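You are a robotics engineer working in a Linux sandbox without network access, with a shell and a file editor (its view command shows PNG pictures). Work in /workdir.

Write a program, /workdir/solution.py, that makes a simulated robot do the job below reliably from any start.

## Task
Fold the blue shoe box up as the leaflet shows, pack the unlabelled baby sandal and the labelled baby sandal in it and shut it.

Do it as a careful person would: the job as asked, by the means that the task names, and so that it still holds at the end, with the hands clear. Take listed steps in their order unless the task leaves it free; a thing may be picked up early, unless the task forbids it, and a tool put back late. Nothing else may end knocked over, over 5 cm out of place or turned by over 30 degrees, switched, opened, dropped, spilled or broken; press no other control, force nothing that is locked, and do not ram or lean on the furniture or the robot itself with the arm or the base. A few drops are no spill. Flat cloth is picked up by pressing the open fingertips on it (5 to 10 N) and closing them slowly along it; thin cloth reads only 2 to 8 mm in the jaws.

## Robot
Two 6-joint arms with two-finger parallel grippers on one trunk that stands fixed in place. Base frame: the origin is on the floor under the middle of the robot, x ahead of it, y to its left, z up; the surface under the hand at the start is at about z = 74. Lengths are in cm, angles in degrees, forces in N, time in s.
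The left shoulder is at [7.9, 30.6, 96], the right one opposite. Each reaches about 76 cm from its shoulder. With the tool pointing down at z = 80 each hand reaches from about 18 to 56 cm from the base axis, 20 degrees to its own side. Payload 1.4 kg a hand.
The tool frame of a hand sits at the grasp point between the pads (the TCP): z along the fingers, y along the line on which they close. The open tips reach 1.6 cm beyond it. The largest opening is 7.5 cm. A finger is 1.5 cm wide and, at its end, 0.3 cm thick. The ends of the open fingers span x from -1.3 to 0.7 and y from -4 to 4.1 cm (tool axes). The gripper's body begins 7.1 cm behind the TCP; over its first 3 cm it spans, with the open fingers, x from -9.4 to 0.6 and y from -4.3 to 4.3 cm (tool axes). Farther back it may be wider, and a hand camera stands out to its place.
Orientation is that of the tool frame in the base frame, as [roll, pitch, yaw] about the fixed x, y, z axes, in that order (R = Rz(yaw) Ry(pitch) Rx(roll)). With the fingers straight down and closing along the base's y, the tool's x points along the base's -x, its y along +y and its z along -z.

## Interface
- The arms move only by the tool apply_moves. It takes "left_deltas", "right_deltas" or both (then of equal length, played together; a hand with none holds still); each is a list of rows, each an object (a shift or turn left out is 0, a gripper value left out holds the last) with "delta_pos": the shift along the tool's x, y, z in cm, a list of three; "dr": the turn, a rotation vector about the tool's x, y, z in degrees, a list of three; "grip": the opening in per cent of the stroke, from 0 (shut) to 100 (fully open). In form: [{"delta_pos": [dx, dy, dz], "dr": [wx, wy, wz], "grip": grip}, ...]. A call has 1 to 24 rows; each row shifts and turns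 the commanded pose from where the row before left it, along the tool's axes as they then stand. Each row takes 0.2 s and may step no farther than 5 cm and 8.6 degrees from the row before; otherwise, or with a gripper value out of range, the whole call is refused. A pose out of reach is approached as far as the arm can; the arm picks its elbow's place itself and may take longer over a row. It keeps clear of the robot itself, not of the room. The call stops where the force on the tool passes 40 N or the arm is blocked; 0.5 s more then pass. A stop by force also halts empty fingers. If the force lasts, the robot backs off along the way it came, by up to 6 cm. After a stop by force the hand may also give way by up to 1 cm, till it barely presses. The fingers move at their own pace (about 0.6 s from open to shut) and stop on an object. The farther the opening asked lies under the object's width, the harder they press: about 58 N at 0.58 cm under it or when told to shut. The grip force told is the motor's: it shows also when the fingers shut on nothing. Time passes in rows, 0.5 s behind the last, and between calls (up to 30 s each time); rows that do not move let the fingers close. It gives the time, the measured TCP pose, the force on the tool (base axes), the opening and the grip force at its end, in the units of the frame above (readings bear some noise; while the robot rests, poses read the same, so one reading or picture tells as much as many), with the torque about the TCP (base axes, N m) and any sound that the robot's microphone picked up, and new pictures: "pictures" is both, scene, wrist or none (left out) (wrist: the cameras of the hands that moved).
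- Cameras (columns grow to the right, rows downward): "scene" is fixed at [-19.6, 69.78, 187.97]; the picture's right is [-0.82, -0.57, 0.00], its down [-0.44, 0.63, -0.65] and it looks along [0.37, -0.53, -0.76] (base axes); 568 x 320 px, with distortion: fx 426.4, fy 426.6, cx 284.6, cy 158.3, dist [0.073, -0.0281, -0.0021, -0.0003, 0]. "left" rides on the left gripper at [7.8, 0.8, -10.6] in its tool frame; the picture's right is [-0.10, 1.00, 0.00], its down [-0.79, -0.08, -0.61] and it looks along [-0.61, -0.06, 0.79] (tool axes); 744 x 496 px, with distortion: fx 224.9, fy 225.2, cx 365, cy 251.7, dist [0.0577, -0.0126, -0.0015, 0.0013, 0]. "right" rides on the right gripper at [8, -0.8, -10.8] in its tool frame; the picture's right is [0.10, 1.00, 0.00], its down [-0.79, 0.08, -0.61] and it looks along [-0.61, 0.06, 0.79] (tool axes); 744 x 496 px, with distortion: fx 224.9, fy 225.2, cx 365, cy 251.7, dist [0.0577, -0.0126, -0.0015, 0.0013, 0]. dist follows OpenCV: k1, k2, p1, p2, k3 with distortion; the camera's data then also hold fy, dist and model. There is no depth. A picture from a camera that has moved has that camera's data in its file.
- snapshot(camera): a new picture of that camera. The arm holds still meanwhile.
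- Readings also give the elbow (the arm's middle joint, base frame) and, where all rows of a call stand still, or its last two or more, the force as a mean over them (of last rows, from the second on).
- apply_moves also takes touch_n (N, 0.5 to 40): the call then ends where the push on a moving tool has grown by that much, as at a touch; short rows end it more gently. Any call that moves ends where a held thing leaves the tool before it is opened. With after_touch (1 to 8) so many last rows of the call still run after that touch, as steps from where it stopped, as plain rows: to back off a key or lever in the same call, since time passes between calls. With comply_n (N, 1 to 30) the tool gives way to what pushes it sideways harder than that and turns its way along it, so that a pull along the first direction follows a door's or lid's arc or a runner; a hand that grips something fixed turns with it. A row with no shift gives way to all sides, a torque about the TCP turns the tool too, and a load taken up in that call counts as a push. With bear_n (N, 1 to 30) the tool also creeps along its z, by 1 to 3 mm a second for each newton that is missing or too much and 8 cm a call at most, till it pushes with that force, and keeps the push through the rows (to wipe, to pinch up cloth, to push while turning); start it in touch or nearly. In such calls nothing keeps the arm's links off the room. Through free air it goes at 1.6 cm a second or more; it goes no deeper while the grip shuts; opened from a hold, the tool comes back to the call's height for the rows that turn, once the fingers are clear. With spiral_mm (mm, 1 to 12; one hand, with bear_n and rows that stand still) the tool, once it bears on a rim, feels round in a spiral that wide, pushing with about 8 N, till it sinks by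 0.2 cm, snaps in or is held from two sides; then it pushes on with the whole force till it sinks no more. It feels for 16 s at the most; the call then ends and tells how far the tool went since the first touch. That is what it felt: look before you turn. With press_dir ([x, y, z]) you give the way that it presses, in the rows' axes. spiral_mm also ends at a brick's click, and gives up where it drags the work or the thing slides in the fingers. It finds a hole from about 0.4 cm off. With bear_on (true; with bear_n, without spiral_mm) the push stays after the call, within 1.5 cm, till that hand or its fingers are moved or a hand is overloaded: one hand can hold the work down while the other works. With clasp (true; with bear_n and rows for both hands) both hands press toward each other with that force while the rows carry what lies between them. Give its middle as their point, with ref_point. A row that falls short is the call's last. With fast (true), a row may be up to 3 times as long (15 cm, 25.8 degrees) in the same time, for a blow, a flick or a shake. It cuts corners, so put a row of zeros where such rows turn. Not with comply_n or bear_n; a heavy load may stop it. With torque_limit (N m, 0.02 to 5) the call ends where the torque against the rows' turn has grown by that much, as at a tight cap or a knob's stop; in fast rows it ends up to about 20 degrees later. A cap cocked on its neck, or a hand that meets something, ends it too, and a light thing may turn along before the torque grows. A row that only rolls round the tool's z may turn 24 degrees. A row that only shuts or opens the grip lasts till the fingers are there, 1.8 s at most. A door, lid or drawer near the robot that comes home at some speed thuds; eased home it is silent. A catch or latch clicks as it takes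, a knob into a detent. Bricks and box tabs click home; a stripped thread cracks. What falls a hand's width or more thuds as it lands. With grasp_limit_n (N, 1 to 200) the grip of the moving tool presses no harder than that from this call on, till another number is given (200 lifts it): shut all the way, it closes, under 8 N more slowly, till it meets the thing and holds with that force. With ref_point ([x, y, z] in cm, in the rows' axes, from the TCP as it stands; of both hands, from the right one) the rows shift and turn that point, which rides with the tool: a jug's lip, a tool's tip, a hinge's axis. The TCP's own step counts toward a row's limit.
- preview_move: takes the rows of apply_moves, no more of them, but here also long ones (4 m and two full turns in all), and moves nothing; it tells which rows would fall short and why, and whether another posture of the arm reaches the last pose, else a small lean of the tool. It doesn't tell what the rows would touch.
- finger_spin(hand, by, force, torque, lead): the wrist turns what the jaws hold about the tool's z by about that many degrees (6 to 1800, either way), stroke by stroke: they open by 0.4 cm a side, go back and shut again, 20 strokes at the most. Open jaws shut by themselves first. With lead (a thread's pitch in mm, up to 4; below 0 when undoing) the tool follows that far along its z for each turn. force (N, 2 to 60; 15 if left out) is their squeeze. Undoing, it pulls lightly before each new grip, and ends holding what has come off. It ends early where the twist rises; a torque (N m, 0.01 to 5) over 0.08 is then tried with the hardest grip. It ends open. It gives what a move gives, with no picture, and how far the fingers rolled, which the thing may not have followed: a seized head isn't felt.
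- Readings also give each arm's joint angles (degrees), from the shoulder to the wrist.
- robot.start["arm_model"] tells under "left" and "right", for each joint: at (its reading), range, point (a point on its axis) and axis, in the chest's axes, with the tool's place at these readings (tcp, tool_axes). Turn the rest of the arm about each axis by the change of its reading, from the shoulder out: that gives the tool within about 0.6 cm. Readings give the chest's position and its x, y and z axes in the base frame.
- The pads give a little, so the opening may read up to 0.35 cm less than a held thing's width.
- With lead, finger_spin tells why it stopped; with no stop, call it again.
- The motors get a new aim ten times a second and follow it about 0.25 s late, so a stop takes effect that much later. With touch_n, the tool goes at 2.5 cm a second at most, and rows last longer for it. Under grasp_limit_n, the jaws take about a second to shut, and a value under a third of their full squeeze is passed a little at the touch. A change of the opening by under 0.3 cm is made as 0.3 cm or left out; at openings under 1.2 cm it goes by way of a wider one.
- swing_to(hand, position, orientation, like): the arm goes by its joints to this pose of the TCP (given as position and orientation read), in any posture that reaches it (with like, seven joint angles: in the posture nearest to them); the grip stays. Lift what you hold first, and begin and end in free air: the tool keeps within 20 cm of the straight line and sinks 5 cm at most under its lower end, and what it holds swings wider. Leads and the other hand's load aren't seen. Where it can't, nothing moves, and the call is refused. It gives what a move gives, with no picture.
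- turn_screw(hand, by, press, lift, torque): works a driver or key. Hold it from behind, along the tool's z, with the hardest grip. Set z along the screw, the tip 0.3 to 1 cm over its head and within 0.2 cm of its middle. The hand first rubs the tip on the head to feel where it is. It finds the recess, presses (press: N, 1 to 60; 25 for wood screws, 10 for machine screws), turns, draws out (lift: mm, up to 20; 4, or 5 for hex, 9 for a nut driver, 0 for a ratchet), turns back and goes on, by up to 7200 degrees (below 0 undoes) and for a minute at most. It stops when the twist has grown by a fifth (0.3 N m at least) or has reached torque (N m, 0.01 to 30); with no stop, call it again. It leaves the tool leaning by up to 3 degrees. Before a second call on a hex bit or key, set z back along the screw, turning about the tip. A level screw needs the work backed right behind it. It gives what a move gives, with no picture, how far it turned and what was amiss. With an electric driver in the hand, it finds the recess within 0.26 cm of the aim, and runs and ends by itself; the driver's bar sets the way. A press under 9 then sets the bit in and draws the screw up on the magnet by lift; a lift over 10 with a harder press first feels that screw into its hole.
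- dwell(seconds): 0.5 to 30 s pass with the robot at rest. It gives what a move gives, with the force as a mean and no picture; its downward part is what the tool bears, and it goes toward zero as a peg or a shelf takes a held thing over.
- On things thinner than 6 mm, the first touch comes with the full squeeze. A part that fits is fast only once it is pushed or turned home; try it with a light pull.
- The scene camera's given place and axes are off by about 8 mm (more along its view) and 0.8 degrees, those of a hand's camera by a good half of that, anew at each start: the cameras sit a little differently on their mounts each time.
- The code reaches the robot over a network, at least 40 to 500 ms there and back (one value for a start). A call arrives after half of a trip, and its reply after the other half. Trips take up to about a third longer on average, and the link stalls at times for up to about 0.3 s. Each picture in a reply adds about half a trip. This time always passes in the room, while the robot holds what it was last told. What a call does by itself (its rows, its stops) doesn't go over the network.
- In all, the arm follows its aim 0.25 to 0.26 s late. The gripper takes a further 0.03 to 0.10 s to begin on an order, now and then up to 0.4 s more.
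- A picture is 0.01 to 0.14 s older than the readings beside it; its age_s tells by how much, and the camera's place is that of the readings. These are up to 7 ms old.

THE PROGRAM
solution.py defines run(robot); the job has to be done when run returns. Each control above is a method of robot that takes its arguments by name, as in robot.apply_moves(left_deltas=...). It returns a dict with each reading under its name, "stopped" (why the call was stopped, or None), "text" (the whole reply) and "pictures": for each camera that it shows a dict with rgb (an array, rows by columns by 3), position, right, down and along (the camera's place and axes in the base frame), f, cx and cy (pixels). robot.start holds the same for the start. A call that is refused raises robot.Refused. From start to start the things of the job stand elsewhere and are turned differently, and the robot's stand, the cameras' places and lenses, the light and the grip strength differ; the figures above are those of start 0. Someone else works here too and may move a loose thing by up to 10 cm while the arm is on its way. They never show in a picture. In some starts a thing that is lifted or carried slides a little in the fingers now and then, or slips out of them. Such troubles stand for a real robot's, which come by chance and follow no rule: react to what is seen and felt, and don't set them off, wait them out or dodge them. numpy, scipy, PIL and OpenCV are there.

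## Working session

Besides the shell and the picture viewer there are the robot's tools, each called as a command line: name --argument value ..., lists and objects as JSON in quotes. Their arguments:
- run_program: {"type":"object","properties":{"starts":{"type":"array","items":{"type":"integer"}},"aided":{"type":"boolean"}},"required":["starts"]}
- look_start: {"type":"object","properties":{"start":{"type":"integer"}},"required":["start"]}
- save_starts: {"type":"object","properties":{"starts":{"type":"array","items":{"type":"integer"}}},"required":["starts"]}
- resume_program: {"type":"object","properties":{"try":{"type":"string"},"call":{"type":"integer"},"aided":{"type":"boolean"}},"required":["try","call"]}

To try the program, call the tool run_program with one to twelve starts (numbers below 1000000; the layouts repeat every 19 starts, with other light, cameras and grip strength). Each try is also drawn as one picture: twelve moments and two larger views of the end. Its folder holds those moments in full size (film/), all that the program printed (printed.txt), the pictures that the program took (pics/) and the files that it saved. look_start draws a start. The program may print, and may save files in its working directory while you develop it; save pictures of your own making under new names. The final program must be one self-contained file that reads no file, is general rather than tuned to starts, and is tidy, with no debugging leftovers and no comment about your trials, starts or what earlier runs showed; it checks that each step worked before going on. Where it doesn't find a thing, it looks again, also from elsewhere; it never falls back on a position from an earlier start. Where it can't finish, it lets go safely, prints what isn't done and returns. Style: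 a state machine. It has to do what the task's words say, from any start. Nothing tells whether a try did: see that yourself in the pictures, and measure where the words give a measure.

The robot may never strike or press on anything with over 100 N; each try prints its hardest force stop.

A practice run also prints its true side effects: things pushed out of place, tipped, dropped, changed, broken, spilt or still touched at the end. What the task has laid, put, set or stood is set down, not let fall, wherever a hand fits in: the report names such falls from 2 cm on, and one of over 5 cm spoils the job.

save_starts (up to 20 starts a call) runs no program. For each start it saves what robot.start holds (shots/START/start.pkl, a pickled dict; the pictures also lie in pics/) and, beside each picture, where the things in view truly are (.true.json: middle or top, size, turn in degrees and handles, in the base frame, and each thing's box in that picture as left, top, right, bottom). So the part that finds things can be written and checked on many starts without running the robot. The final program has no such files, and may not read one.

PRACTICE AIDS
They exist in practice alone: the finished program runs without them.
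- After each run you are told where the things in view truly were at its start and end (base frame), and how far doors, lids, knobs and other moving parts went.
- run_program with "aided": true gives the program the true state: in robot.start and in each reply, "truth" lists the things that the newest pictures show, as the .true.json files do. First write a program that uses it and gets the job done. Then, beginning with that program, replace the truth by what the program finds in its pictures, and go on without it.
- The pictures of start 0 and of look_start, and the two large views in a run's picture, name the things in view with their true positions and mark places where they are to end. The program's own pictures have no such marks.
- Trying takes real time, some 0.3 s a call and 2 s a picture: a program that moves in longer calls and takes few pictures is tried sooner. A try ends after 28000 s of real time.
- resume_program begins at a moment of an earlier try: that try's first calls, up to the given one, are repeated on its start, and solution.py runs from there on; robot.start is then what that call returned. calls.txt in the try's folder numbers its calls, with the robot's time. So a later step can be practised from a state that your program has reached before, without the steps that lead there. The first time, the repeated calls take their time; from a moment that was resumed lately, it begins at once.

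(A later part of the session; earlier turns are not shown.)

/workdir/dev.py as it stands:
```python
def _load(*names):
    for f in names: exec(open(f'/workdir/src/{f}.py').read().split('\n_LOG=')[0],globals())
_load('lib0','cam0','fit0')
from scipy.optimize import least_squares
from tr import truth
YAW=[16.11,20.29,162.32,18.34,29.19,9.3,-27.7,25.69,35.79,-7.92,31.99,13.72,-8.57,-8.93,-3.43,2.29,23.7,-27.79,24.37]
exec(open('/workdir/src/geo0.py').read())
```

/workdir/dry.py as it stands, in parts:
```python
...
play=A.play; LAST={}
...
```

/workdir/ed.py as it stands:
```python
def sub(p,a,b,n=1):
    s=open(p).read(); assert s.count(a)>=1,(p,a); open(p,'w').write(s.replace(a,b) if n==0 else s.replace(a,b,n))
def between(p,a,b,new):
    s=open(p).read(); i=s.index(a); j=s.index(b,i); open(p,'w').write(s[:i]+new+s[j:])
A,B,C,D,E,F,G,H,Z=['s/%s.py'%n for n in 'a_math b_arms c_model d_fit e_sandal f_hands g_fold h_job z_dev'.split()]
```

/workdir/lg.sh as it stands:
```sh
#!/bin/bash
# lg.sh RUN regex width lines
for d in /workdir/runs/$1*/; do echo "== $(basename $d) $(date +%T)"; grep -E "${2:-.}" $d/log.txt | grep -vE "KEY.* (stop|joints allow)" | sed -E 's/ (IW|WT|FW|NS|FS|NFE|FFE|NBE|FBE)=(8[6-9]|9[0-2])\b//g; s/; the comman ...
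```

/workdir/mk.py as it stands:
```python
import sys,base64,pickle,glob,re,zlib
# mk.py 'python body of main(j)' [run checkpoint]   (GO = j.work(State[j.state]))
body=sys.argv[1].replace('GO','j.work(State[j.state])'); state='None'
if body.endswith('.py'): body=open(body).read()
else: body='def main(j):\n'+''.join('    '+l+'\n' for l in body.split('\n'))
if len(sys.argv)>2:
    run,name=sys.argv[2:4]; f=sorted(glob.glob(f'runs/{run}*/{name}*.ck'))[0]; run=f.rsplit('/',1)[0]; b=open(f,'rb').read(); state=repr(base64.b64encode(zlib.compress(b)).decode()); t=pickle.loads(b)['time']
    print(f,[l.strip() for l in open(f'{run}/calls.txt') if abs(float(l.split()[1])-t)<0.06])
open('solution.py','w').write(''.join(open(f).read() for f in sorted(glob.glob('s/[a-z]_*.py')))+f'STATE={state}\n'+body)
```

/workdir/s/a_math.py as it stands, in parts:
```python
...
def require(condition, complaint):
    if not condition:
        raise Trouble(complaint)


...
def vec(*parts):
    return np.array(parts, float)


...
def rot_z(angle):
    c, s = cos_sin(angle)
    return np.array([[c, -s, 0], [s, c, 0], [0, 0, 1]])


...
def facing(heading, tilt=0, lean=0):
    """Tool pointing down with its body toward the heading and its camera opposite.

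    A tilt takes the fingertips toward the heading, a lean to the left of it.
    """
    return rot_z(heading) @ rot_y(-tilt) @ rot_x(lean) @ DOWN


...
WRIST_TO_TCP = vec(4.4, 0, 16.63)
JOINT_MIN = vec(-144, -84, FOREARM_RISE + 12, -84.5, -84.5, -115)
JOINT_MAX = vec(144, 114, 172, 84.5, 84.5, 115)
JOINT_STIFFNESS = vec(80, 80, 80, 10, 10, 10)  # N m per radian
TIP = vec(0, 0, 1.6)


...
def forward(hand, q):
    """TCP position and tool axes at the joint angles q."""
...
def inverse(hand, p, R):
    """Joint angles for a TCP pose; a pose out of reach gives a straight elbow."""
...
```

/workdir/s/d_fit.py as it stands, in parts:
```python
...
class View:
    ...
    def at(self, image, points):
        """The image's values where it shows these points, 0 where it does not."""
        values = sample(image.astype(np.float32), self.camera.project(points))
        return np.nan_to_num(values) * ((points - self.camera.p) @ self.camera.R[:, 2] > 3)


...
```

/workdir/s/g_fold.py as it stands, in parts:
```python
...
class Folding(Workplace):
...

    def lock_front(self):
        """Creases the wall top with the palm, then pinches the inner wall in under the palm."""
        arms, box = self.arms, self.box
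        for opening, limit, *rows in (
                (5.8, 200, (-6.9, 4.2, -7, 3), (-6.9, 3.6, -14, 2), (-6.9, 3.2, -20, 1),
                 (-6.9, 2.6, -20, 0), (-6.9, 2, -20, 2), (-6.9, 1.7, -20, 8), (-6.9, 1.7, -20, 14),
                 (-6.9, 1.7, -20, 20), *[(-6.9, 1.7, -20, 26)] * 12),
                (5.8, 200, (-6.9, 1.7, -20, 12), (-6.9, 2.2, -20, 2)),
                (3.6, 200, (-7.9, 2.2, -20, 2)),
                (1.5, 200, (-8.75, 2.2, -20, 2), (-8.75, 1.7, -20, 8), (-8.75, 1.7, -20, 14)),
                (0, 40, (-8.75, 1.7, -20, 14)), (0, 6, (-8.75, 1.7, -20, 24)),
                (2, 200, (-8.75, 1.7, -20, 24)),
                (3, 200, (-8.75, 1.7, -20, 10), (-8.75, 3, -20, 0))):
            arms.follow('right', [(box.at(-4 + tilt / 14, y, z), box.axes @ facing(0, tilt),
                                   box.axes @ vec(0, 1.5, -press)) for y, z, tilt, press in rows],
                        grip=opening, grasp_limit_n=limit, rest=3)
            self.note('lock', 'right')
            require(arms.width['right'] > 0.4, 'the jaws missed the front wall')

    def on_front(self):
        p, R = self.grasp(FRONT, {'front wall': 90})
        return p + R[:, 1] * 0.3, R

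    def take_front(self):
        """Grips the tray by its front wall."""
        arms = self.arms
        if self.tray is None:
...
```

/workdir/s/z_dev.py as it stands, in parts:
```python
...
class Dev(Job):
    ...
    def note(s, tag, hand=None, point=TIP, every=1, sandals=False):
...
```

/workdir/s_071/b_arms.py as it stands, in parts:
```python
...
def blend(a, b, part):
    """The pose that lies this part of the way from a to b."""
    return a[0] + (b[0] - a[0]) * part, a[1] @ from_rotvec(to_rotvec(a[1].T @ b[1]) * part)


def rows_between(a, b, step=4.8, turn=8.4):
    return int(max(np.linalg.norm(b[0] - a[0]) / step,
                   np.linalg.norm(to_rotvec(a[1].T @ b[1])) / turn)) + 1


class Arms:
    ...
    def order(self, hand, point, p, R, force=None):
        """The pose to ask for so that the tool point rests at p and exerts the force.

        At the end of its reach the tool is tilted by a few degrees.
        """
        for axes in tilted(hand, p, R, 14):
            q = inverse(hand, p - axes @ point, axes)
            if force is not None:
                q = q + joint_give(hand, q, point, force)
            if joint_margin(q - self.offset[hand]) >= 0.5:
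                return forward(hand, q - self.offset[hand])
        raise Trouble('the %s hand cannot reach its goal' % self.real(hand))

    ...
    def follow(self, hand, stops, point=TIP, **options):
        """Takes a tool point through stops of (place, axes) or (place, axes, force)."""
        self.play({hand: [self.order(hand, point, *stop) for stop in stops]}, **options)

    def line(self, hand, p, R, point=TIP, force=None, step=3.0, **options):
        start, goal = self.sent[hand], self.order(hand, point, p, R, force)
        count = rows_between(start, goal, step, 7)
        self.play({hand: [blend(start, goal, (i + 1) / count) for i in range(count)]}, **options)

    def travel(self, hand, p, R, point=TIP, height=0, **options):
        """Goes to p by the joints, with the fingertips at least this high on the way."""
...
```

```bash
cd /workdir && python3 - <<'E'
from ed import *
sub(A,"-84.5, -115)","-84.5, -117)")
sub(A,"84.5, 115)","84.5, 117)")
sub(B,"""        At the end of its reach the tool is tilted by a few degrees.
        \"\"\"
""","""        At the end of its reach the tool is rolled or tilted by a few degrees.
        \"\"\"
        roll = inverse(hand, p - R @ point, R)[5] - self.offset[hand][5]
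        R = R @ rot_z(np.sign(roll) * np.clip(abs(roll) + 3 - JOINT_MAX[5], 0, 14))
""")
E
python3 mk.py 'j.limit=2; GO'; for k in 0 2 18; do python3 dry.py $k | grep -vE "card|set down"; done; python3 dry.py 15 | grep -E "front"; python3 mk.py 'j.limit=1; j.until="BACK"; GO' 073 ajar_front
```

```text
## TROUBLE FRONT: the jaws missed the front wall 564.6 (31.4 -10.7 16.0 0.0) 
   at require:23 < lock_front:1325 < front:1688 < work:1822
slide:1109 < place_blank:1135 < lay_out:1595 | command body 17.2
folding and locking the front wall: the jaws missed the front wall
go_home:1045 < let_go:1808 | joint 2.3
wings:1719 | joint 0.8
take:1239 < swing_by:1269 < wings:1724 | joint 0.9
wings:1726 | joint 0.8
take:1239 < swing_by:1269 < wings:1724 | joint 2.6
wings:1726 | joint 0.8
flap:1738 | joint 0.8
take:1239 < swing_by:1269 < flap:1739 | joint 2.7
The sandals are packed and the box is shut.
dry ok 338 calls 864 s
## TROUBLE FRONT: the jaws missed the front wall 545.4 (51.6 4.5 18.0 0.0) 
   at require:23 < lock_front:1325 < front:1688 < work:1822
go_home:1045 < survey:1031 < calibrate:1587 | joint 1.4
hold:1082 < loosen_far_side:1601 < fold_side:1626 | joint 1.5
pry:1185 < loosen_far_side:1603 < fold_side:1626 | joint 2.8
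folding and locking the front wall: the jaws missed the front wall
go_home:1045 < let_go:1808 | joint 2.3
wings:1719 | joint 0.8
take:1239 < swing_by:1269 < wings:1724 | joint 0.9
wings:1726 | joint 0.8
take:1239 < swing_by:1269 < wings:1724 | joint 2.6
wings:1726 | joint 0.8
flap:1738 | joint 0.8
take:1239 < swing_by:1269 < flap:1739 | joint 2.7
stow:1545 < pack:1762 | joint -62.1
The sandals are packed and the box is shut.
dry ok 325 calls 847 s
## TROUBLE FRONT: the jaws missed the front wall 541.2 (54.3 -14.0 24.0 0.0) 
   at require:23 < lock_front:1325 < front:1688 < work:1822
go_home:1045 < survey:1031 < calibrate:1587 | joint 2.0
go_home:1045 < survey:1031 < lay_out:1596 | joint 1.0
pry:1185 < loosen_far_side:1603 < fold_side:1626 | joint 2.7
folding and locking the front wall: the jaws missed the front wall
go_home:1045 < let_go:1808 | joint 2.3
wings:1719 | joint 0.8
take:1239 < swing_by:1269 < wings:1724 | joint 0.9
wings:1726 | joint 0.8
take:1239 < swing_by:1269 < wings:1724 | joint 2.6
wings:1726 | joint 0.8
flap:1738 | joint 0.8
take:1239 < swing_by:1269 < flap:1739 | joint 2.7
The sandals are packed and the box is shut.
dry ok 325 calls 838 s
## TROUBLE FRONT: the jaws missed the front wall 519.0 (36.0 -11.9 2.0 0.0) 
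   at require:23 < lock_front:1325 < front:1688 < work:1822
hold:1082 < front:1680 | card 0.6 ('left', 'f1up')
lock_front:1321 < front:1688 | card 0.1 ('right', 'plate')
lock_front:1321 < front:1688 | card 0.1 ('right', 'plate')
lock_front:1321 < front:1688 | card 0.3 ('right', 'plate')
lock_front:1321 < front:1688 | card 0.1 ('right', 'plate')
lock_front:1321 < front:1688 | card 0.1 ('right', 'plate')
folding and locking the front wall: the jaws missed the front wall
hold:1082 < front:1680 | card 0.6 ('left', 'f1up')
lift_hold:1088 < release:1094 < front:1694 | card 0.5 ('left', 'f1up')
runs/073_start0/ajar_front11.ck ['228 617.7 s apply_moves']
```

```bash
cd /workdir && python3 - <<'E'
from ed import *
between(B,"    def line(self","    def travel(self",'''    def line(self, hand, p, R, **options):
        """Goes straight to p, while the tool turns the way that the joints allow."""
        start, goal = self.sent[hand], self.order(hand, TIP, p, R)
        a, b = inverse(hand, *start), inverse(hand, *goal)
        count = max(rows_between(start, goal, 3, 7), int(abs(b - a)[5] / 7))
        self.play({hand: [(blend(start, goal, part)[0], forward(hand, a + (b - a) * part)[1])
                          for part in np.arange(1, count + 1) / count]}, **options)

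''')
E
grep -n "\.line(" s/*.py; grep -n "0\.7" dry.py
```

```text
s/g_fold.py:130:        arms.line(hand, arms.at(hand) + 7 * UP, leaning(0))
s/h_job.py:113:            self.arms.line(hand, *self.above(hand, spot, SHIFT))
s/h_job.py:131:                arms.line(hand, *upright(hand, vec(35, y, self.level(CARRY)), -90))
s/h_job.py:132:        arms.line(hand, *upright(hand, box.at(0, slot, CARRY), box.yaw), rest=2)
s/h_job.py:202:        self.arms.line('left', self.box.at(-12, 24, 9), self.arms.axes('left'))
```

```bash
cd /workdir && sed -n '70,110p' dry.py
```

```text
        f=f.f_back
    return ' < '.join(o[:3])
GRID={n:(lambda g:np.vstack([g[(g@P.normals.T<=P.limits).all(1)],P.rim]))(np.array([[x,y,0] for x in np.arange(-15.3,15.4,.6) for y in np.arange(-23,39,.6)])) for n,P in G['PANELS'].items()}
def cardtree():
    b=G['JOB'].box
    if b is None: return cKDTree(np.zeros((1,3)))
    return cKDTree(np.vstack([(GRID[n]@R.T+p)@b.axes.T+b.origin for n,(p,R) in G['panel_frames'](b.angles).items()]))
class Mock:
    class Refused(Exception): pass
    def __init__(s):
        s.start=pickle.load(open(f'/workdir/shots/{st}/start.pkl','rb')); s.start['truth']=list(truth(st).values()); s.t=0; s.n=0
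        s.P={h:(np.array(s.start[h+'_position']),D.rpy(s.start[h+'_orientation'])) for h in ('left','right')}; s.w={'left':7.5,'right':7.5}
        if G.get('STATE'):
            d=pickle.loads(G['zlib'].decompress(base64.b64decode(G['STATE']))); s.P=dict(d['arms']['sent']); s.start['truth']=list(d['things'].values()); s.start=s.reply()
    def least(s,h):
        j=G.get('JOB')
        if j is None: return 0
        return 3.9 if 'lift' in where() or (j.taken and j.arms.real(j.taken[0])==h) else .7 if 'take_front' in where() or (j.tray is not None and j.arms.real('right')==h) else .16
    def reply(s):
        r=dict(s.start); s.t+=.6; s.n+=1; r['time']=round(s.t,1)
        for h,(p,R) in s.P.items():
            r[h+'_position']=list(p); r[h+'_orientation']=list(Rot.from_matrix(R).as_euler('xyz',degrees=True)); r[h+'_width']=max(s.w[h],s.least(h))
        if 'lock_front' in where(): r['heard']='click'
        return r
    def swing_to(s,hand,position,orientation): s.P[hand]=(np.array(position),D.rpy(orientation)); return s.reply()
    def snapshot(s,camera): return s.reply()
    def dwell(s,seconds): s.t+=seconds; return s.reply()
    def apply_moves(s,**k):
        worst=(9,); cw=(9,); K=cardtree(); body=99; low=99; mq=99; a=G['JOB'].arms
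        N=max(len(k.get(h+'_deltas',[])) for h in s.P); assert N<=24
        for i in range(N):
            for h in s.P:
                if h+'_deltas' not in k: continue
                r=k[h+'_deltas'][i]; p,R=s.P[h]; d=np.array(r.get('delta_pos',[0,0,0.])); w=np.array(r.get('dr',[0,0,0.]))
                assert np.linalg.norm(d)<=5 and np.linalg.norm(w)<=8.6,(d,w)
                s.P[h]=(p+R@d,R@Rot.from_rotvec(np.radians(w)).as_matrix()); s.w[h]=r.get('grip',s.w[h]/.075)*.075
                mq=min(mq,G['joint_margin'](G['inverse'](h,*s.P[h])))
            if i%2==0 or i==N-1:
                S={a.real(h):D.arm_skin(a.real(h),*a.true_pose(a.real(h),a.reflect(s.P[h])),s.w[h]) for h in s.P}
                worst=min(worst,D.gap(*S.values())+(i,))
                for h in S:
```

```bash
cd /workdir && sed -i "s/.7 if 'take_front' in where()/.7 if 'take_front' in where() or 'lock_front' in where()/" dry.py && python3 mk.py 'j.limit=2; GO'; for k in 2 10; do python3 dry.py $k | grep -vE "card|set down|joint [0-9]"; done;  python3 mk.py 'j.limit=1; j.until="BACK"; GO' 073 ajar_front
```

```text
The sandals are packed and the box is shut.
dry ok 317 calls 833 s
The sandals are packed and the box is shut.
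dry ok 315 calls 818 s
runs/073_start0/ajar_front11.ck ['228 617.7 s apply_moves']
```

```bash
cd /workdir && python3 mk.py 'j.limit=1; j.until="BACK"; GO' 072_start0 front9
```

```text
runs/072_start0/front9.ck ['215 583.4 s apply_moves']
```

resume_program --try "072_start0" --call 215 --aided true

```text
start 0: the program ran to its end; ended at 728 s after 69 calls; force stops 0; side effects: bx box is still touched; picture: runs/074_start0/film.png
truly, at the start (base frame, cm): blue shoe box middle [31.4, -10.7, 74.1], turned 16.0 degrees; unlabelled baby sandal middle [35.3, 29.6, 76.6], turned 50.0 degrees; blue shoe box inside top [31.4, -10.6, 74.2], turned 16.0 degrees; labelled baby sandal middle [31.6, -47.9, 76.6], turned -98.0 degrees; blue shoe box inner wall middle [36.9, -29.5, 74.1], turned to -0.0 degrees (shut 90.0, open 0.0); blue shoe box wall top middle [35.9, -26.1, 74.1], turned to -0.0 degrees (shut 90.0, open 0.0); folded child t-shirt middle [35.1, 55.8, 79.1], turned -90.0 degrees; blue shoe box front wall middle [34.9, -22.6, 74.1], turned to -0.0 degrees (shut 90.0, open 0.0); folded child t-shirt middle [35.3, 56.5, 77.1], turned -89.0 degrees; folded child t-shirt middle [34.1, 55.9, 75.0], turned -91.0 degrees; blue shoe box left front ear middle [23.2, -25.3, 74.1], turned to -0.0 degrees (shut 90.0, open 0.0); blue shoe box right front ear middle [46.1, -18.7, 74.1], turned to -0.0 degrees (shut 90.0, open 0.0); blue shoe box lid flap middle [21.5, 23.7, 74.1], turned to 0.0 degrees (shut 90.0, open 0.0); blue shoe box left side middle [19.9, -14.0, 74.1], turned to -0.0 degrees (shut 90.0, open 0.0); blue shoe box right side middle [42.9, -7.4, 74.1], turned to -0.0 degrees (shut 90.0, open 0.0); blue shoe box right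 lid wing middle [35.0, 16.1, 74.1], turned to 0.0 degrees (shut 90.0, open 0.0)
truly, at the end (base frame, cm): blue shoe box middle [38.2, -13.4, 74.1], turned 4.0 degrees; unlabelled baby sandal middle [37.7, 33.9, 76.6], turned 92.0 degrees; blue shoe box inside top [38.2, -13.2, 74.2], turned 4.0 degrees; labelled baby sandal middle [41.5, -51.6, 76.6], turned -90.0 degrees; blue shoe box left back ear middle [31.7, -4.8, 77.6], turned to 87.2 degrees (shut 90.0, open 0.0); blue shoe box inner wall middle [38.9, -24.3, 81.9], turned to 76.2 degrees (shut 90.0, open 0.0); blue shoe box back wall middle [37.4, -1.0, 74.2], turned to 1.4 degrees (shut 90.0, open 0.0); blue shoe box right back ear middle [43.4, -4.1, 77.5], turned to 88.0 degrees (shut 90.0, open 0.0); blue shoe box left side middle [29.4, -13.9, 77.5], turned to 85.9 degrees (shut 90.0, open 0.0); blue shoe box wall top middle [39.1, -26.7, 79.6], turned to 13.8 degrees (shut 90.0, open 0.0); blue shoe box right side middle [46.9, -12.8, 77.5], turned to 88.4 degrees (shut 90.0, open 0.0); blue shoe box left front ear middle [32.9, -22.7, 77.6], turned to 86.6 degrees (shut 90.0, open 0.0); blue shoe box front wall middle [38.9, -24.5, 76.7], turned to 51.1 degrees (shut 90.0, open 0.0); blue shoe box right front ear middle [44.5, -21.9, 77.5], turned to 87.1 degrees (shut 90.0, open 0.0); blue shoe box lid middle [36.7, 10.9, 74.2], turned to -1.8 degrees (shut 90.0, open 0.0); blue shoe box left lid wing middle [25.8, 10.7, 74.2], turned to 1.0 degrees (shut 90.0, open 0.0)
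truly, parts that move: blue shoe box inner wall turns from 90 (shut) to 0 (open) degrees: -0 at the start, -0 to 128.3 on the way, 76.2 at the end; blue shoe box wall top turns from 90 (shut) to 0 (open) degrees: -0 at the start, -2.4 to 53.6 on the way, 13.8 at the end; blue shoe box front wall turns from 90 (shut) to 0 (open) degrees: -0 at the start, -0 to 91.5 on the way, 51.1 at the end; blue shoe box left front ear turns from 90 (shut) to 0 (open) degrees: -0 at the start, -0 to 100.7 on the way, 86.6 at the end; blue shoe box right front ear turns from 90 (shut) to 0 (open) degrees: -0 at the start, -0 to 105.2 on the way, 87.1 at the end; blue shoe box lid flap turns from 90 (shut) to 0 (open) degrees: 0 at the start, 0 to 0.3 on the way, 0.3 at the end; blue shoe box left side turns from 90 (shut) to 0 (open) degrees: -0 at the start, -0 to 88.4 on the way, 85.9 at the end; blue shoe box right side turns from 90 (shut) to 0 (open) degrees: -0 at the start, -0 to 88.5 on the way, 88.4 at the end
folding and locking the front wall: the tabs do not go home
```

```bash
cd /workdir && ./lg.sh 074 '##|STOP|KEY|HALT' 160 150
```

```text
== 074_start0 09:27:27
## pinched 595.6 r (-5.0 -9.2 4.7) lag (-0.1 0.1 -0.2) w 0.15 (38.2 -12.5 0.0 0.0) NFE=84 FS=85
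## bent 609.4 r (-5.3 -12.1 3.7) lag (0.3 0.2 -0.2) w 0.15 (37.6 -14.0 3.0 37.0) FW=37 NFE=82 NS=85 FS=85
## held 18 627.9 l (-0.6 4.9 0.2) lag (-5.0 6.7 -6.5) w 0.0 (37.5 -12.2 3.0 0.0) FW=18 NFE=82 FS=85
## lifted 636.6 r (-4.2 -16.5 9.1) lag (0 0.3 0.3) w 0.0 (37.5 -12.2 3.0 0.0) IW=6 WT=7 FW=48 NFE=83 NS=85 FS=85
## roll 60 35 639.1 r (-4.2 -11.9 10.9) lag (0.1 0.5 0.1) w 3.98 (37.5 -12.2 3.0 0.0) IW=6 WT=7 FW=72 NS=83 FS=85
## roll 87 43 642.7 r (-4.2 -6.3 10.8) lag (0.1 0.9 0.0) w 7.46 (37.5 -12.2 3.0 0.0) IW=14 WT=22 NFE=101 FFE=105 NS=83 FS=85
## roll 87 80 646.4 r (-4.2 -4.5 8.4) lag (0.1 0.2 -0.7) w 7.48 (37.5 -12.2 3.0 0.0) IW=19 WT=53 NFE=98 FFE=100 NS=83 FS=85
## roll 87 116 650.1 r (-4.2 -4.3 5.4) lag (0.1 0.0 -0.6) w 5.76 (37.5 -12.2 3.0 0.0) IW=68 WT=45 NFE=94 FFE=94 NS=84 FS=85
## lock 655.6 r (-4.0 -6.6 0.8) lag (3.5 0.5 -5.2) w 5.79 (37.5 -12.2 3.0 0.0) IW=76 WT=54
## lock 657.4 r (-4.3 -6.6 1.3) lag (-0.6 0.4 0.4) w 5.85 (37.5 -12.2 3.0 0.0) IW=78 WT=50
## lock 659.1 r (-4.3 -7.8 1.3) lag (-0.7 0.6 0.4) w 3.94 (37.7 -12.5 3.0 0.0) IW=124 WT=26
## lock 661.2 r (-4.0 -7.9 1.2) lag (1.4 -0.1 -2.9) w 3.87 (37.7 -12.5 3.0 0.0) IW=128 WT=24
## lock 662.8 r (-4.0 -7.9 1.2) lag (1.4 -0.1 -2.9) w 3.89 (37.7 -12.5 3.0 0.0) IW=128 WT=24
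## lock 664.4 r (-3.9 -7.8 0.9) lag (3.1 -0.1 -4.8) w 3.96 (37.7 -12.5 3.0 0.0) IW=122 WT=31
## lock 666.2 r (-3.8 -7.9 0.9) lag (3.1 -0.1 -4.8) w 3.83 (37.7 -12.5 3.0 0.0) IW=128 WT=31
## lock 668.1 r (-4.7 -8.0 1.7) lag (-0.7 -0.1 1.3) w 3.85 (37.6 -12.7 2.0 0.0) IW=128 WT=31
## lock 674.3 r (-3.9 -7.4 0.5) lag (3.4 1.3 -4.9) w 6.8 (37.6 -12.7 2.0 0.0) IW=74 WT=51
## lock 676.1 r (-3.8 -7.2 1.2) lag (-1.1 1.0 0.5) w 5.87 (37.8 -12.9 3.0 1.0) IW=94 WT=28
## lock 677.6 r (-3.7 -7.5 1.2) lag (-1.3 0.3 0.5) w 5.43 (37.9 -12.9 4.0 0.0) IW=126
## lock 679.7 r (-3.4 -7.5 0.9) lag (0.7 -0.5 -2.6) w 5.43 (37.9 -12.9 4.0 0.0) IW=127 WT=-2
## lock 681.3 r (-3.4 -7.6 0.9) lag (0.7 -0.4 -2.6) w 5.46 (37.9 -12.9 4.0 0.0) IW=126
## lock 683.0 r (-3.3 -7.6 0.7) lag (2.5 -0.4 -4.6) w 5.52 (37.9 -12.9 4.0 0.0) IW=118 WT=7
## lock 684.9 r (-3.3 -7.6 0.7) lag (2.5 -0.3 -4.6) w 5.39 (38.0 -12.9 4.0 0.0) IW=127
## lock 686.7 r (-3.5 -7.7 1.1) lag (-1.8 -0.4 1.9) w 5.39 (38.0 -13.0 4.0 0.0) IW=127
## lock 692.4 r (-3.7 -8.4 0.9) lag (3.2 2.3 -5.3) w 6.16 (38.0 -13.2 3.0 0.0) IW=107 WT=6 FW=82
## lock 694.2 r (-3.9 -7.5 1.6) lag (-1.0 1.3 0.1) w 6.16 (38.0 -13.2 3.0 1.0) IW=104
## lock 695.8 r (-3.9 -8.3 1.5) lag (-1.0 1.1 0.2) w 6.16 (38.0 -13.2 3.0 1.0) IW=107 WT=3 FW=81
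## lock 697.8 r (-3.6 -8.4 1.3) lag (0.9 0.3 -3.0) w 6.16 (38.0 -13.2 3.0 0.0) IW=108 WT=3 FW=80
## lock 699.5 r (-3.6 -8.4 1.3) lag (0.9 0.4 -3.0) w 6.16 (38.1 -13.3 3.0 0.0) IW=107 WT=3 FW=80
## lock 701.2 r (-3.5 -8.4 1.0) lag (2.8 0.4 -4.9) w 6.18 (38.1 -13.3 4.0 0.0) IW=105 WT=8 FW=80
## lock 703.0 r (-3.5 -8.4 0.9) lag (2.7 0.4 -4.8) w 6.05 (38.1 -13.3 4.0 0.0) IW=111 WT=2 FW=80
## lock 704.8 r (-3.7 -8.3 1.5) lag (-1.6 0.2 1.5) w 6.05 (38.1 -13.3 4.0 0.0) IW=111 FW=80
## lock 710.5 r (-3.6 -8.3 0.6) lag (3.1 2.2 -5.0) w 6.03 (38.1 -13.4 3.0 0.0) IW=112 WT=5 FW=85
## lock 712.3 r (-3.8 -7.6 1.2) lag (-1.1 1.4 0.5) w 6.05 (38.1 -13.4 3.0 1.0) IW=110
## lock 714.0 r (-3.8 -8.1 1.3) lag (-1.2 0.9 0.4) w 6.01 (38.1 -13.4 3.0 1.0) IW=113 FW=84
## lock 716.0 r (-3.5 -8.1 1.0) lag (0.9 0.1 -2.7) w 6.01 (38.1 -13.4 3.0 0.0) IW=113 FW=83
## lock 717.6 r (-3.5 -8.1 1.0) lag (0.9 0.1 -2.7) w 6.03 (38.2 -13.4 3.0 0.0) IW=112 FW=83
## lock 719.2 r (-3.4 -8.2 0.8) lag (2.7 0.2 -4.7) w 6.05 (38.2 -13.4 3.0 0.0) IW=106 WT=9 FW=83
## lock 720.9 r (-3.4 -8.2 0.7) lag (2.6 0.2 -4.6) w 5.94 (38.2 -13.4 3.0 0.0) IW=114 FW=83
## lock 722.8 r (-3.6 -8.1 1.3) lag (-1.7 0.1 1.8) w 5.94 (38.2 -13.4 4.0 0.0) IW=114 FW=83
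## TROUBLE FRONT: the tabs do not go home 727.0 (38.2 -13.4 4.0 0.0) IW=76 WT=14 FW=51
HALT 727.0 IW=76 WT=14 FW=51
```

```bash
cd /workdir && grep -n "plate" dev.py src/*.py | head -5; python3 - <<'E'
from ed import *
between(G,"    def lock_front(self):","    def on_front(self):",'''    def lock_front(self):
        """Creases the wall top with the palm, then pinches the inner wall in under the palm."""
        arms, box = self.arms, self.box

        def stop(y, z, press, tilt=-20):
            R = box.axes @ facing(0, tilt)
            return box.at(-4 + tilt / 14, y, z) + R @ (PALM - TIP), R, box.axes @ vec(0, 1.5, -press)

        def press_on(y, *pushes):
            return [stop(y, z, 0) for z in (3, 2.4, 2)] + [stop(y, 1.7, push) for push in pushes]

        wide, shut = -6.9, -8.75
        for opening, limit, rest, stops in (
                (5.8, 200, 12, [stop(wide, 4.2, 3, -7), stop(wide, 3.6, 2, -14),
                                *press_on(wide, 3, 8, 14, 20, 24)]),
                (5.8, 200, 0, [stop(wide, 1.7, 12), stop(wide, 2.2, 0), stop(wide, 3.8, 0)]),
                (3.6, 200, 1, [stop((wide + shut) / 2, 3.8, 0)]),
                (1.5, 200, 3, [stop(shut, 3.8, 0)] * 3 + press_on(shut, 3, 8, 14)),
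                (0, 40, 3, [stop(shut, 1.7, 14)]), (0, 6, 3, [stop(shut, 1.7, 24)]),
                (2, 200, 3, [stop(shut, 1.7, 24)]),
                (3, 200, 1, [stop(shut, 1.7, 10), stop(shut, 2.2, 0), stop(shut, 3.8, 0)])):
            arms.follow('right', stops, PALM, grip=opening, grasp_limit_n=limit, rest=rest)
            self.note('lock', 'right')
            require(arms.width['right'] > 0.4, 'the jaws missed the front wall')

''')
sub(A,"TIP = vec(0, 0, 1.6)\n","TIP, PALM = vec(0, 0, 1.6), vec(-9.4, 0, -7.1)  # in tool axes\n")
E
python3 mk.py 'j.limit=1; j.until="BACK"; GO' 072_start0 front9; python3 dry.py 0 | tail -8
```

```text
src/geo0.py:36:PART=['f1lo','f1up','f2lo','f2up','plate','cyl','bump','stalk','cam','phi','q5','link','fore','elbow']
runs/072_start0/front9.ck ['215 583.4 s apply_moves']
lock_front:1332 < front:1697 | card 0.7 ('right', 'f2up')
lock_front:1332 < front:1697 | card 0.1 ('right', 'plate')
lock_front:1332 < front:1697 | card 0.1 ('right', 'plate')
lock_front:1332 < front:1697 | card 0.1 ('right', 'plate')
lock_front:1332 < front:1697 | card 0.1 ('right', 'plate')
lock_front:1332 < front:1697 | card 0.1 ('right', 'plate')
lift_hold:1091 < release:1097 < front:1703 | card 0.3 ('left', 'f1up')
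dry ok 41 calls 84 s
```

resume_program --try "072_start0" --call 215 --aided true

```text
start 0: the program ran to its end; ended at 727 s after 67 calls; force stops 0; side effects: none; picture: runs/075_start0/film.png
truly, at the start (base frame, cm): blue shoe box middle [31.4, -10.7, 74.1], turned 16.0 degrees; unlabelled baby sandal middle [35.3, 29.6, 76.6], turned 50.0 degrees; blue shoe box inside top [31.4, -10.6, 74.2], turned 16.0 degrees; labelled baby sandal middle [31.6, -47.9, 76.6], turned -98.0 degrees; blue shoe box inner wall middle [36.9, -29.5, 74.1], turned to -0.0 degrees (shut 90.0, open 0.0); blue shoe box wall top middle [35.9, -26.1, 74.1], turned to -0.0 degrees (shut 90.0, open 0.0); folded child t-shirt middle [35.1, 55.8, 79.1], turned -90.0 degrees; blue shoe box front wall middle [34.9, -22.6, 74.1], turned to -0.0 degrees (shut 90.0, open 0.0); folded child t-shirt middle [35.3, 56.5, 77.1], turned -89.0 degrees; folded child t-shirt middle [34.1, 55.9, 75.0], turned -91.0 degrees; blue shoe box left front ear middle [23.2, -25.3, 74.1], turned to -0.0 degrees (shut 90.0, open 0.0); blue shoe box right front ear middle [46.1, -18.7, 74.1], turned to -0.0 degrees (shut 90.0, open 0.0); blue shoe box lid flap middle [21.5, 23.7, 74.1], turned to 0.0 degrees (shut 90.0, open 0.0); blue shoe box left side middle [19.9, -14.0, 74.1], turned to -0.0 degrees (shut 90.0, open 0.0); blue shoe box right side middle [42.9, -7.4, 74.1], turned to -0.0 degrees (shut 90.0, open 0.0); blue shoe box right lid wing middle [35.0, 16.1, 74.1], turned to 0.0 degrees (shut 90.0, open 0.0)
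truly, at the end (base frame, cm): blue shoe box middle [37.8, -12.5, 74.1], turned 1.0 degrees; unlabelled baby sandal middle [37.7, 33.9, 76.6], turned 92.0 degrees; blue shoe box inside top [37.8, -12.3, 74.2], turned 1.0 degrees; labelled baby sandal middle [41.5, -51.6, 76.6], turned -90.0 degrees; folded child t-shirt middle [35.1, 55.8, 79.1], turned -90.0 degrees; blue shoe box wall top middle [37.9, -21.3, 80.8], turned to 88.6 degrees (shut 90.0, open 0.0); blue shoe box left front ear middle [32.2, -21.4, 77.5], turned to 89.6 degrees (shut 90.0, open 0.0); folded child t-shirt middle [35.3, 56.5, 77.1], turned -89.0 degrees; blue shoe box front wall middle [37.9, -21.6, 77.5], turned to 89.6 degrees (shut 90.0, open 0.0); blue shoe box inner wall middle [37.9, -21.0, 77.5], turned to 90.8 degrees (shut 90.0, open 0.0); folded child t-shirt middle [34.1, 55.9, 75.0], turned -91.0 degrees; blue shoe box right front ear middle [43.7, -21.2, 77.5], turned to 89.6 degrees (shut 90.0, open 0.0); blue shoe box lid flap middle [37.2, 23.3, 74.1], turned to 0.3 degrees (shut 90.0, open 0.0); blue shoe box left side middle [29.1, -12.6, 77.5], turned to 89.2 degrees (shut 90.0, open 0.0); blue shoe box left lid wing middle [26.5, 12.1, 74.2], turned to 1.0 degrees (shut 90.0, open 0.0); blue shoe box right side middle [46.5, -12.3, 77.5], turned to 89.2 degrees (shut 90.0, open 0.0)
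truly, parts that move: blue shoe box inner wall turns from 90 (shut) to 0 (open) degrees: -0 at the start, -0 to 127 on the way, 90.8 at the end; blue shoe box wall top turns from 90 (shut) to 0 (open) degrees: -0 at the start, -0 to 89.4 on the way, 88.6 at the end; blue shoe box front wall turns from 90 (shut) to 0 (open) degrees: -0 at the start, -0 to 91.5 on the way, 89.6 at the end; blue shoe box left front ear turns from 90 (shut) to 0 (open) degrees: -0 at the start, -0 to 100.3 on the way, 89.6 at the end; blue shoe box right front ear turns from 90 (shut) to 0 (open) degrees: -0 at the start, -0 to 104.3 on the way, 89.6 at the end; blue shoe box lid flap turns from 90 (shut) to 0 (open) degrees: 0 at the start, 0 to 0.4 on the way, 0.3 at the end; blue shoe box left side turns from 90 (shut) to 0 (open) degrees: -0 at the start, -0 to 89.2 on the way, 89.2 at the end; blue shoe box right side turns from 90 (shut) to 0 (open) degrees: -0 at the start, -0 to 89.2 on the way, 89.2 at the end
```

```bash
cd /workdir && ./lg.sh 075 'lock|STOP|KEY|HALT' 160 30
```

```text
== 075_start0 09:31:43
## lock 655.6 r (-5.6 -6.7 1.6) lag (-3.8 -0.7 -3.5) w 5.81 (37.7 -12.3 2.0 0.0) IW=71 WT=59
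## lock 657.0 r (-5.2 -6.5 2.1) lag (-0.1 0.1 1.7) w 5.83 (37.7 -12.3 2.0 0.0) IW=76 WT=54
## lock 658.5 r (-5.3 -7.6 2.3) lag (0 0.2 1.4) w 3.89 (37.9 -12.4 1.0 0.0) IW=117 WT=34
## lock 661.7 r (-5.5 -7.8 2.1) lag (-2.2 -1.0 -2.5) w 3.78 (37.8 -12.5 1.0 0.0) IW=127 WT=28
## lock 663.3 r (-5.4 -7.8 2.1) lag (-2.2 -0.9 -2.5) w 3.81 (37.8 -12.5 1.0 0.0) IW=127 WT=28
## lock 665.0 r (-5.8 -7.8 1.8) lag (-3.6 -1.3 -3.5) w 3.96 (37.8 -12.5 1.0 0.0) IW=118 WT=46
## lock 666.6 r (-5.8 -7.8 1.7) lag (-3.6 -1.2 -3.5) w 3.85 (37.8 -12.5 1.0 0.0) IW=123 WT=45
## lock 668.2 r (-5.4 -7.7 2.0) lag (0.0 -0.6 1.8) w 3.85 (37.8 -12.5 1.0 0.0) IW=124 WT=45
## lock 673.7 r (-5.9 -7.0 1.8) lag (-3.6 -0.4 -3.6) w 5.76 (37.8 -12.5 1.0 0.0) IW=84 WT=49
## lock 675.1 r (-5.6 -6.7 2.5) lag (0.2 0.3 1.3) w 5.83 (37.8 -12.5 1.0 0.0) WT=36
!! STOP 677.0 stopped in row 2 (right hand): the held thing left the tool [] lock_front:1332<front:1697
## lock 679.8 r (-5.1 -7.7 3.4) lag (-0.2 0.4 0.4) w 3.48 (37.9 -12.6 1.0 0.0) IW=105 WT=41
!! STOP 682.2 stopped in row 7 (right hand): the held thing left the tool [] lock_front:1332<front:1697
## lock 686.3 r (-5.3 -8.8 2.7) lag (-2.3 0.0 -3.1) w 1.52 (37.9 -12.6 1.0 0.0) IW=113 WT=58
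## lock 688.4 r (-5.3 -9.1 2.6) lag (-2.3 0.4 -3.0) w 0.75 (37.9 -12.6 1.0 0.0) IW=119 WT=61
## lock 690.0 r (-5.5 -9.2 2.5) lag (-3.9 0.1 -4.2) w 0.75 (37.9 -12.6 1.0 0.0) IW=119 WT=61
## lock 691.9 r (-5.6 -9.3 2.5) lag (-3.8 0.3 -4.2) w 2.02 (37.9 -12.6 1.0 0.0) IW=106 WT=70
## lock 693.5 r (-5.4 -8.3 3.3) lag (0.1 0 0.5) w 3.04 (37.9 -12.6 1.0 0.0) IW=101 WT=52
## lock 698.9 r (-6.0 -6.9 1.8) lag (-3.4 -0.5 -3.6) w 5.87 (37.9 -12.6 1.0 0.0) IW=69 WT=62
## lock 701.2 r (-5.6 -6.9 2.5) lag (0.3 0.4 1.3) w 5.76 (37.9 -12.6 1.0 0.0) WT=39
## lock 702.9 r (-5.5 -7.8 3.3) lag (0.1 0.5 0.5) w 3.59 (37.9 -12.6 1.0 0.0) IW=100 WT=47
## lock 706.1 r (-5.6 -8.8 2.7) lag (-2.1 0.0 -3.1) w 1.34 (37.9 -12.6 1.0 0.0) IW=105 WT=68
## lock 708.0 r (-5.5 -9.0 2.7) lag (-2.1 0.3 -3.0) w 0.77 (37.9 -12.6 1.0 0.0) IW=110 WT=70
## lock 709.6 r (-5.8 -9.1 2.5) lag (-3.6 0.0 -4.2) w 0.77 (37.9 -12.6 1.0 0.0) IW=110 WT=70
!! KEY 711.4 heard click, click lock_front:1332
## lock 711.4 r (-5.8 -9.2 2.4) lag (-3.6 0.1 -4.2) w 1.94 (37.9 -12.6 1.0 0.0)
## lock 713.1 r (-5.6 -8.6 3.2) lag (0.2 0.3 0.6) w 3.04 (37.9 -12.6 1.0 0.0)
HALT 726.4 NBE=85
```

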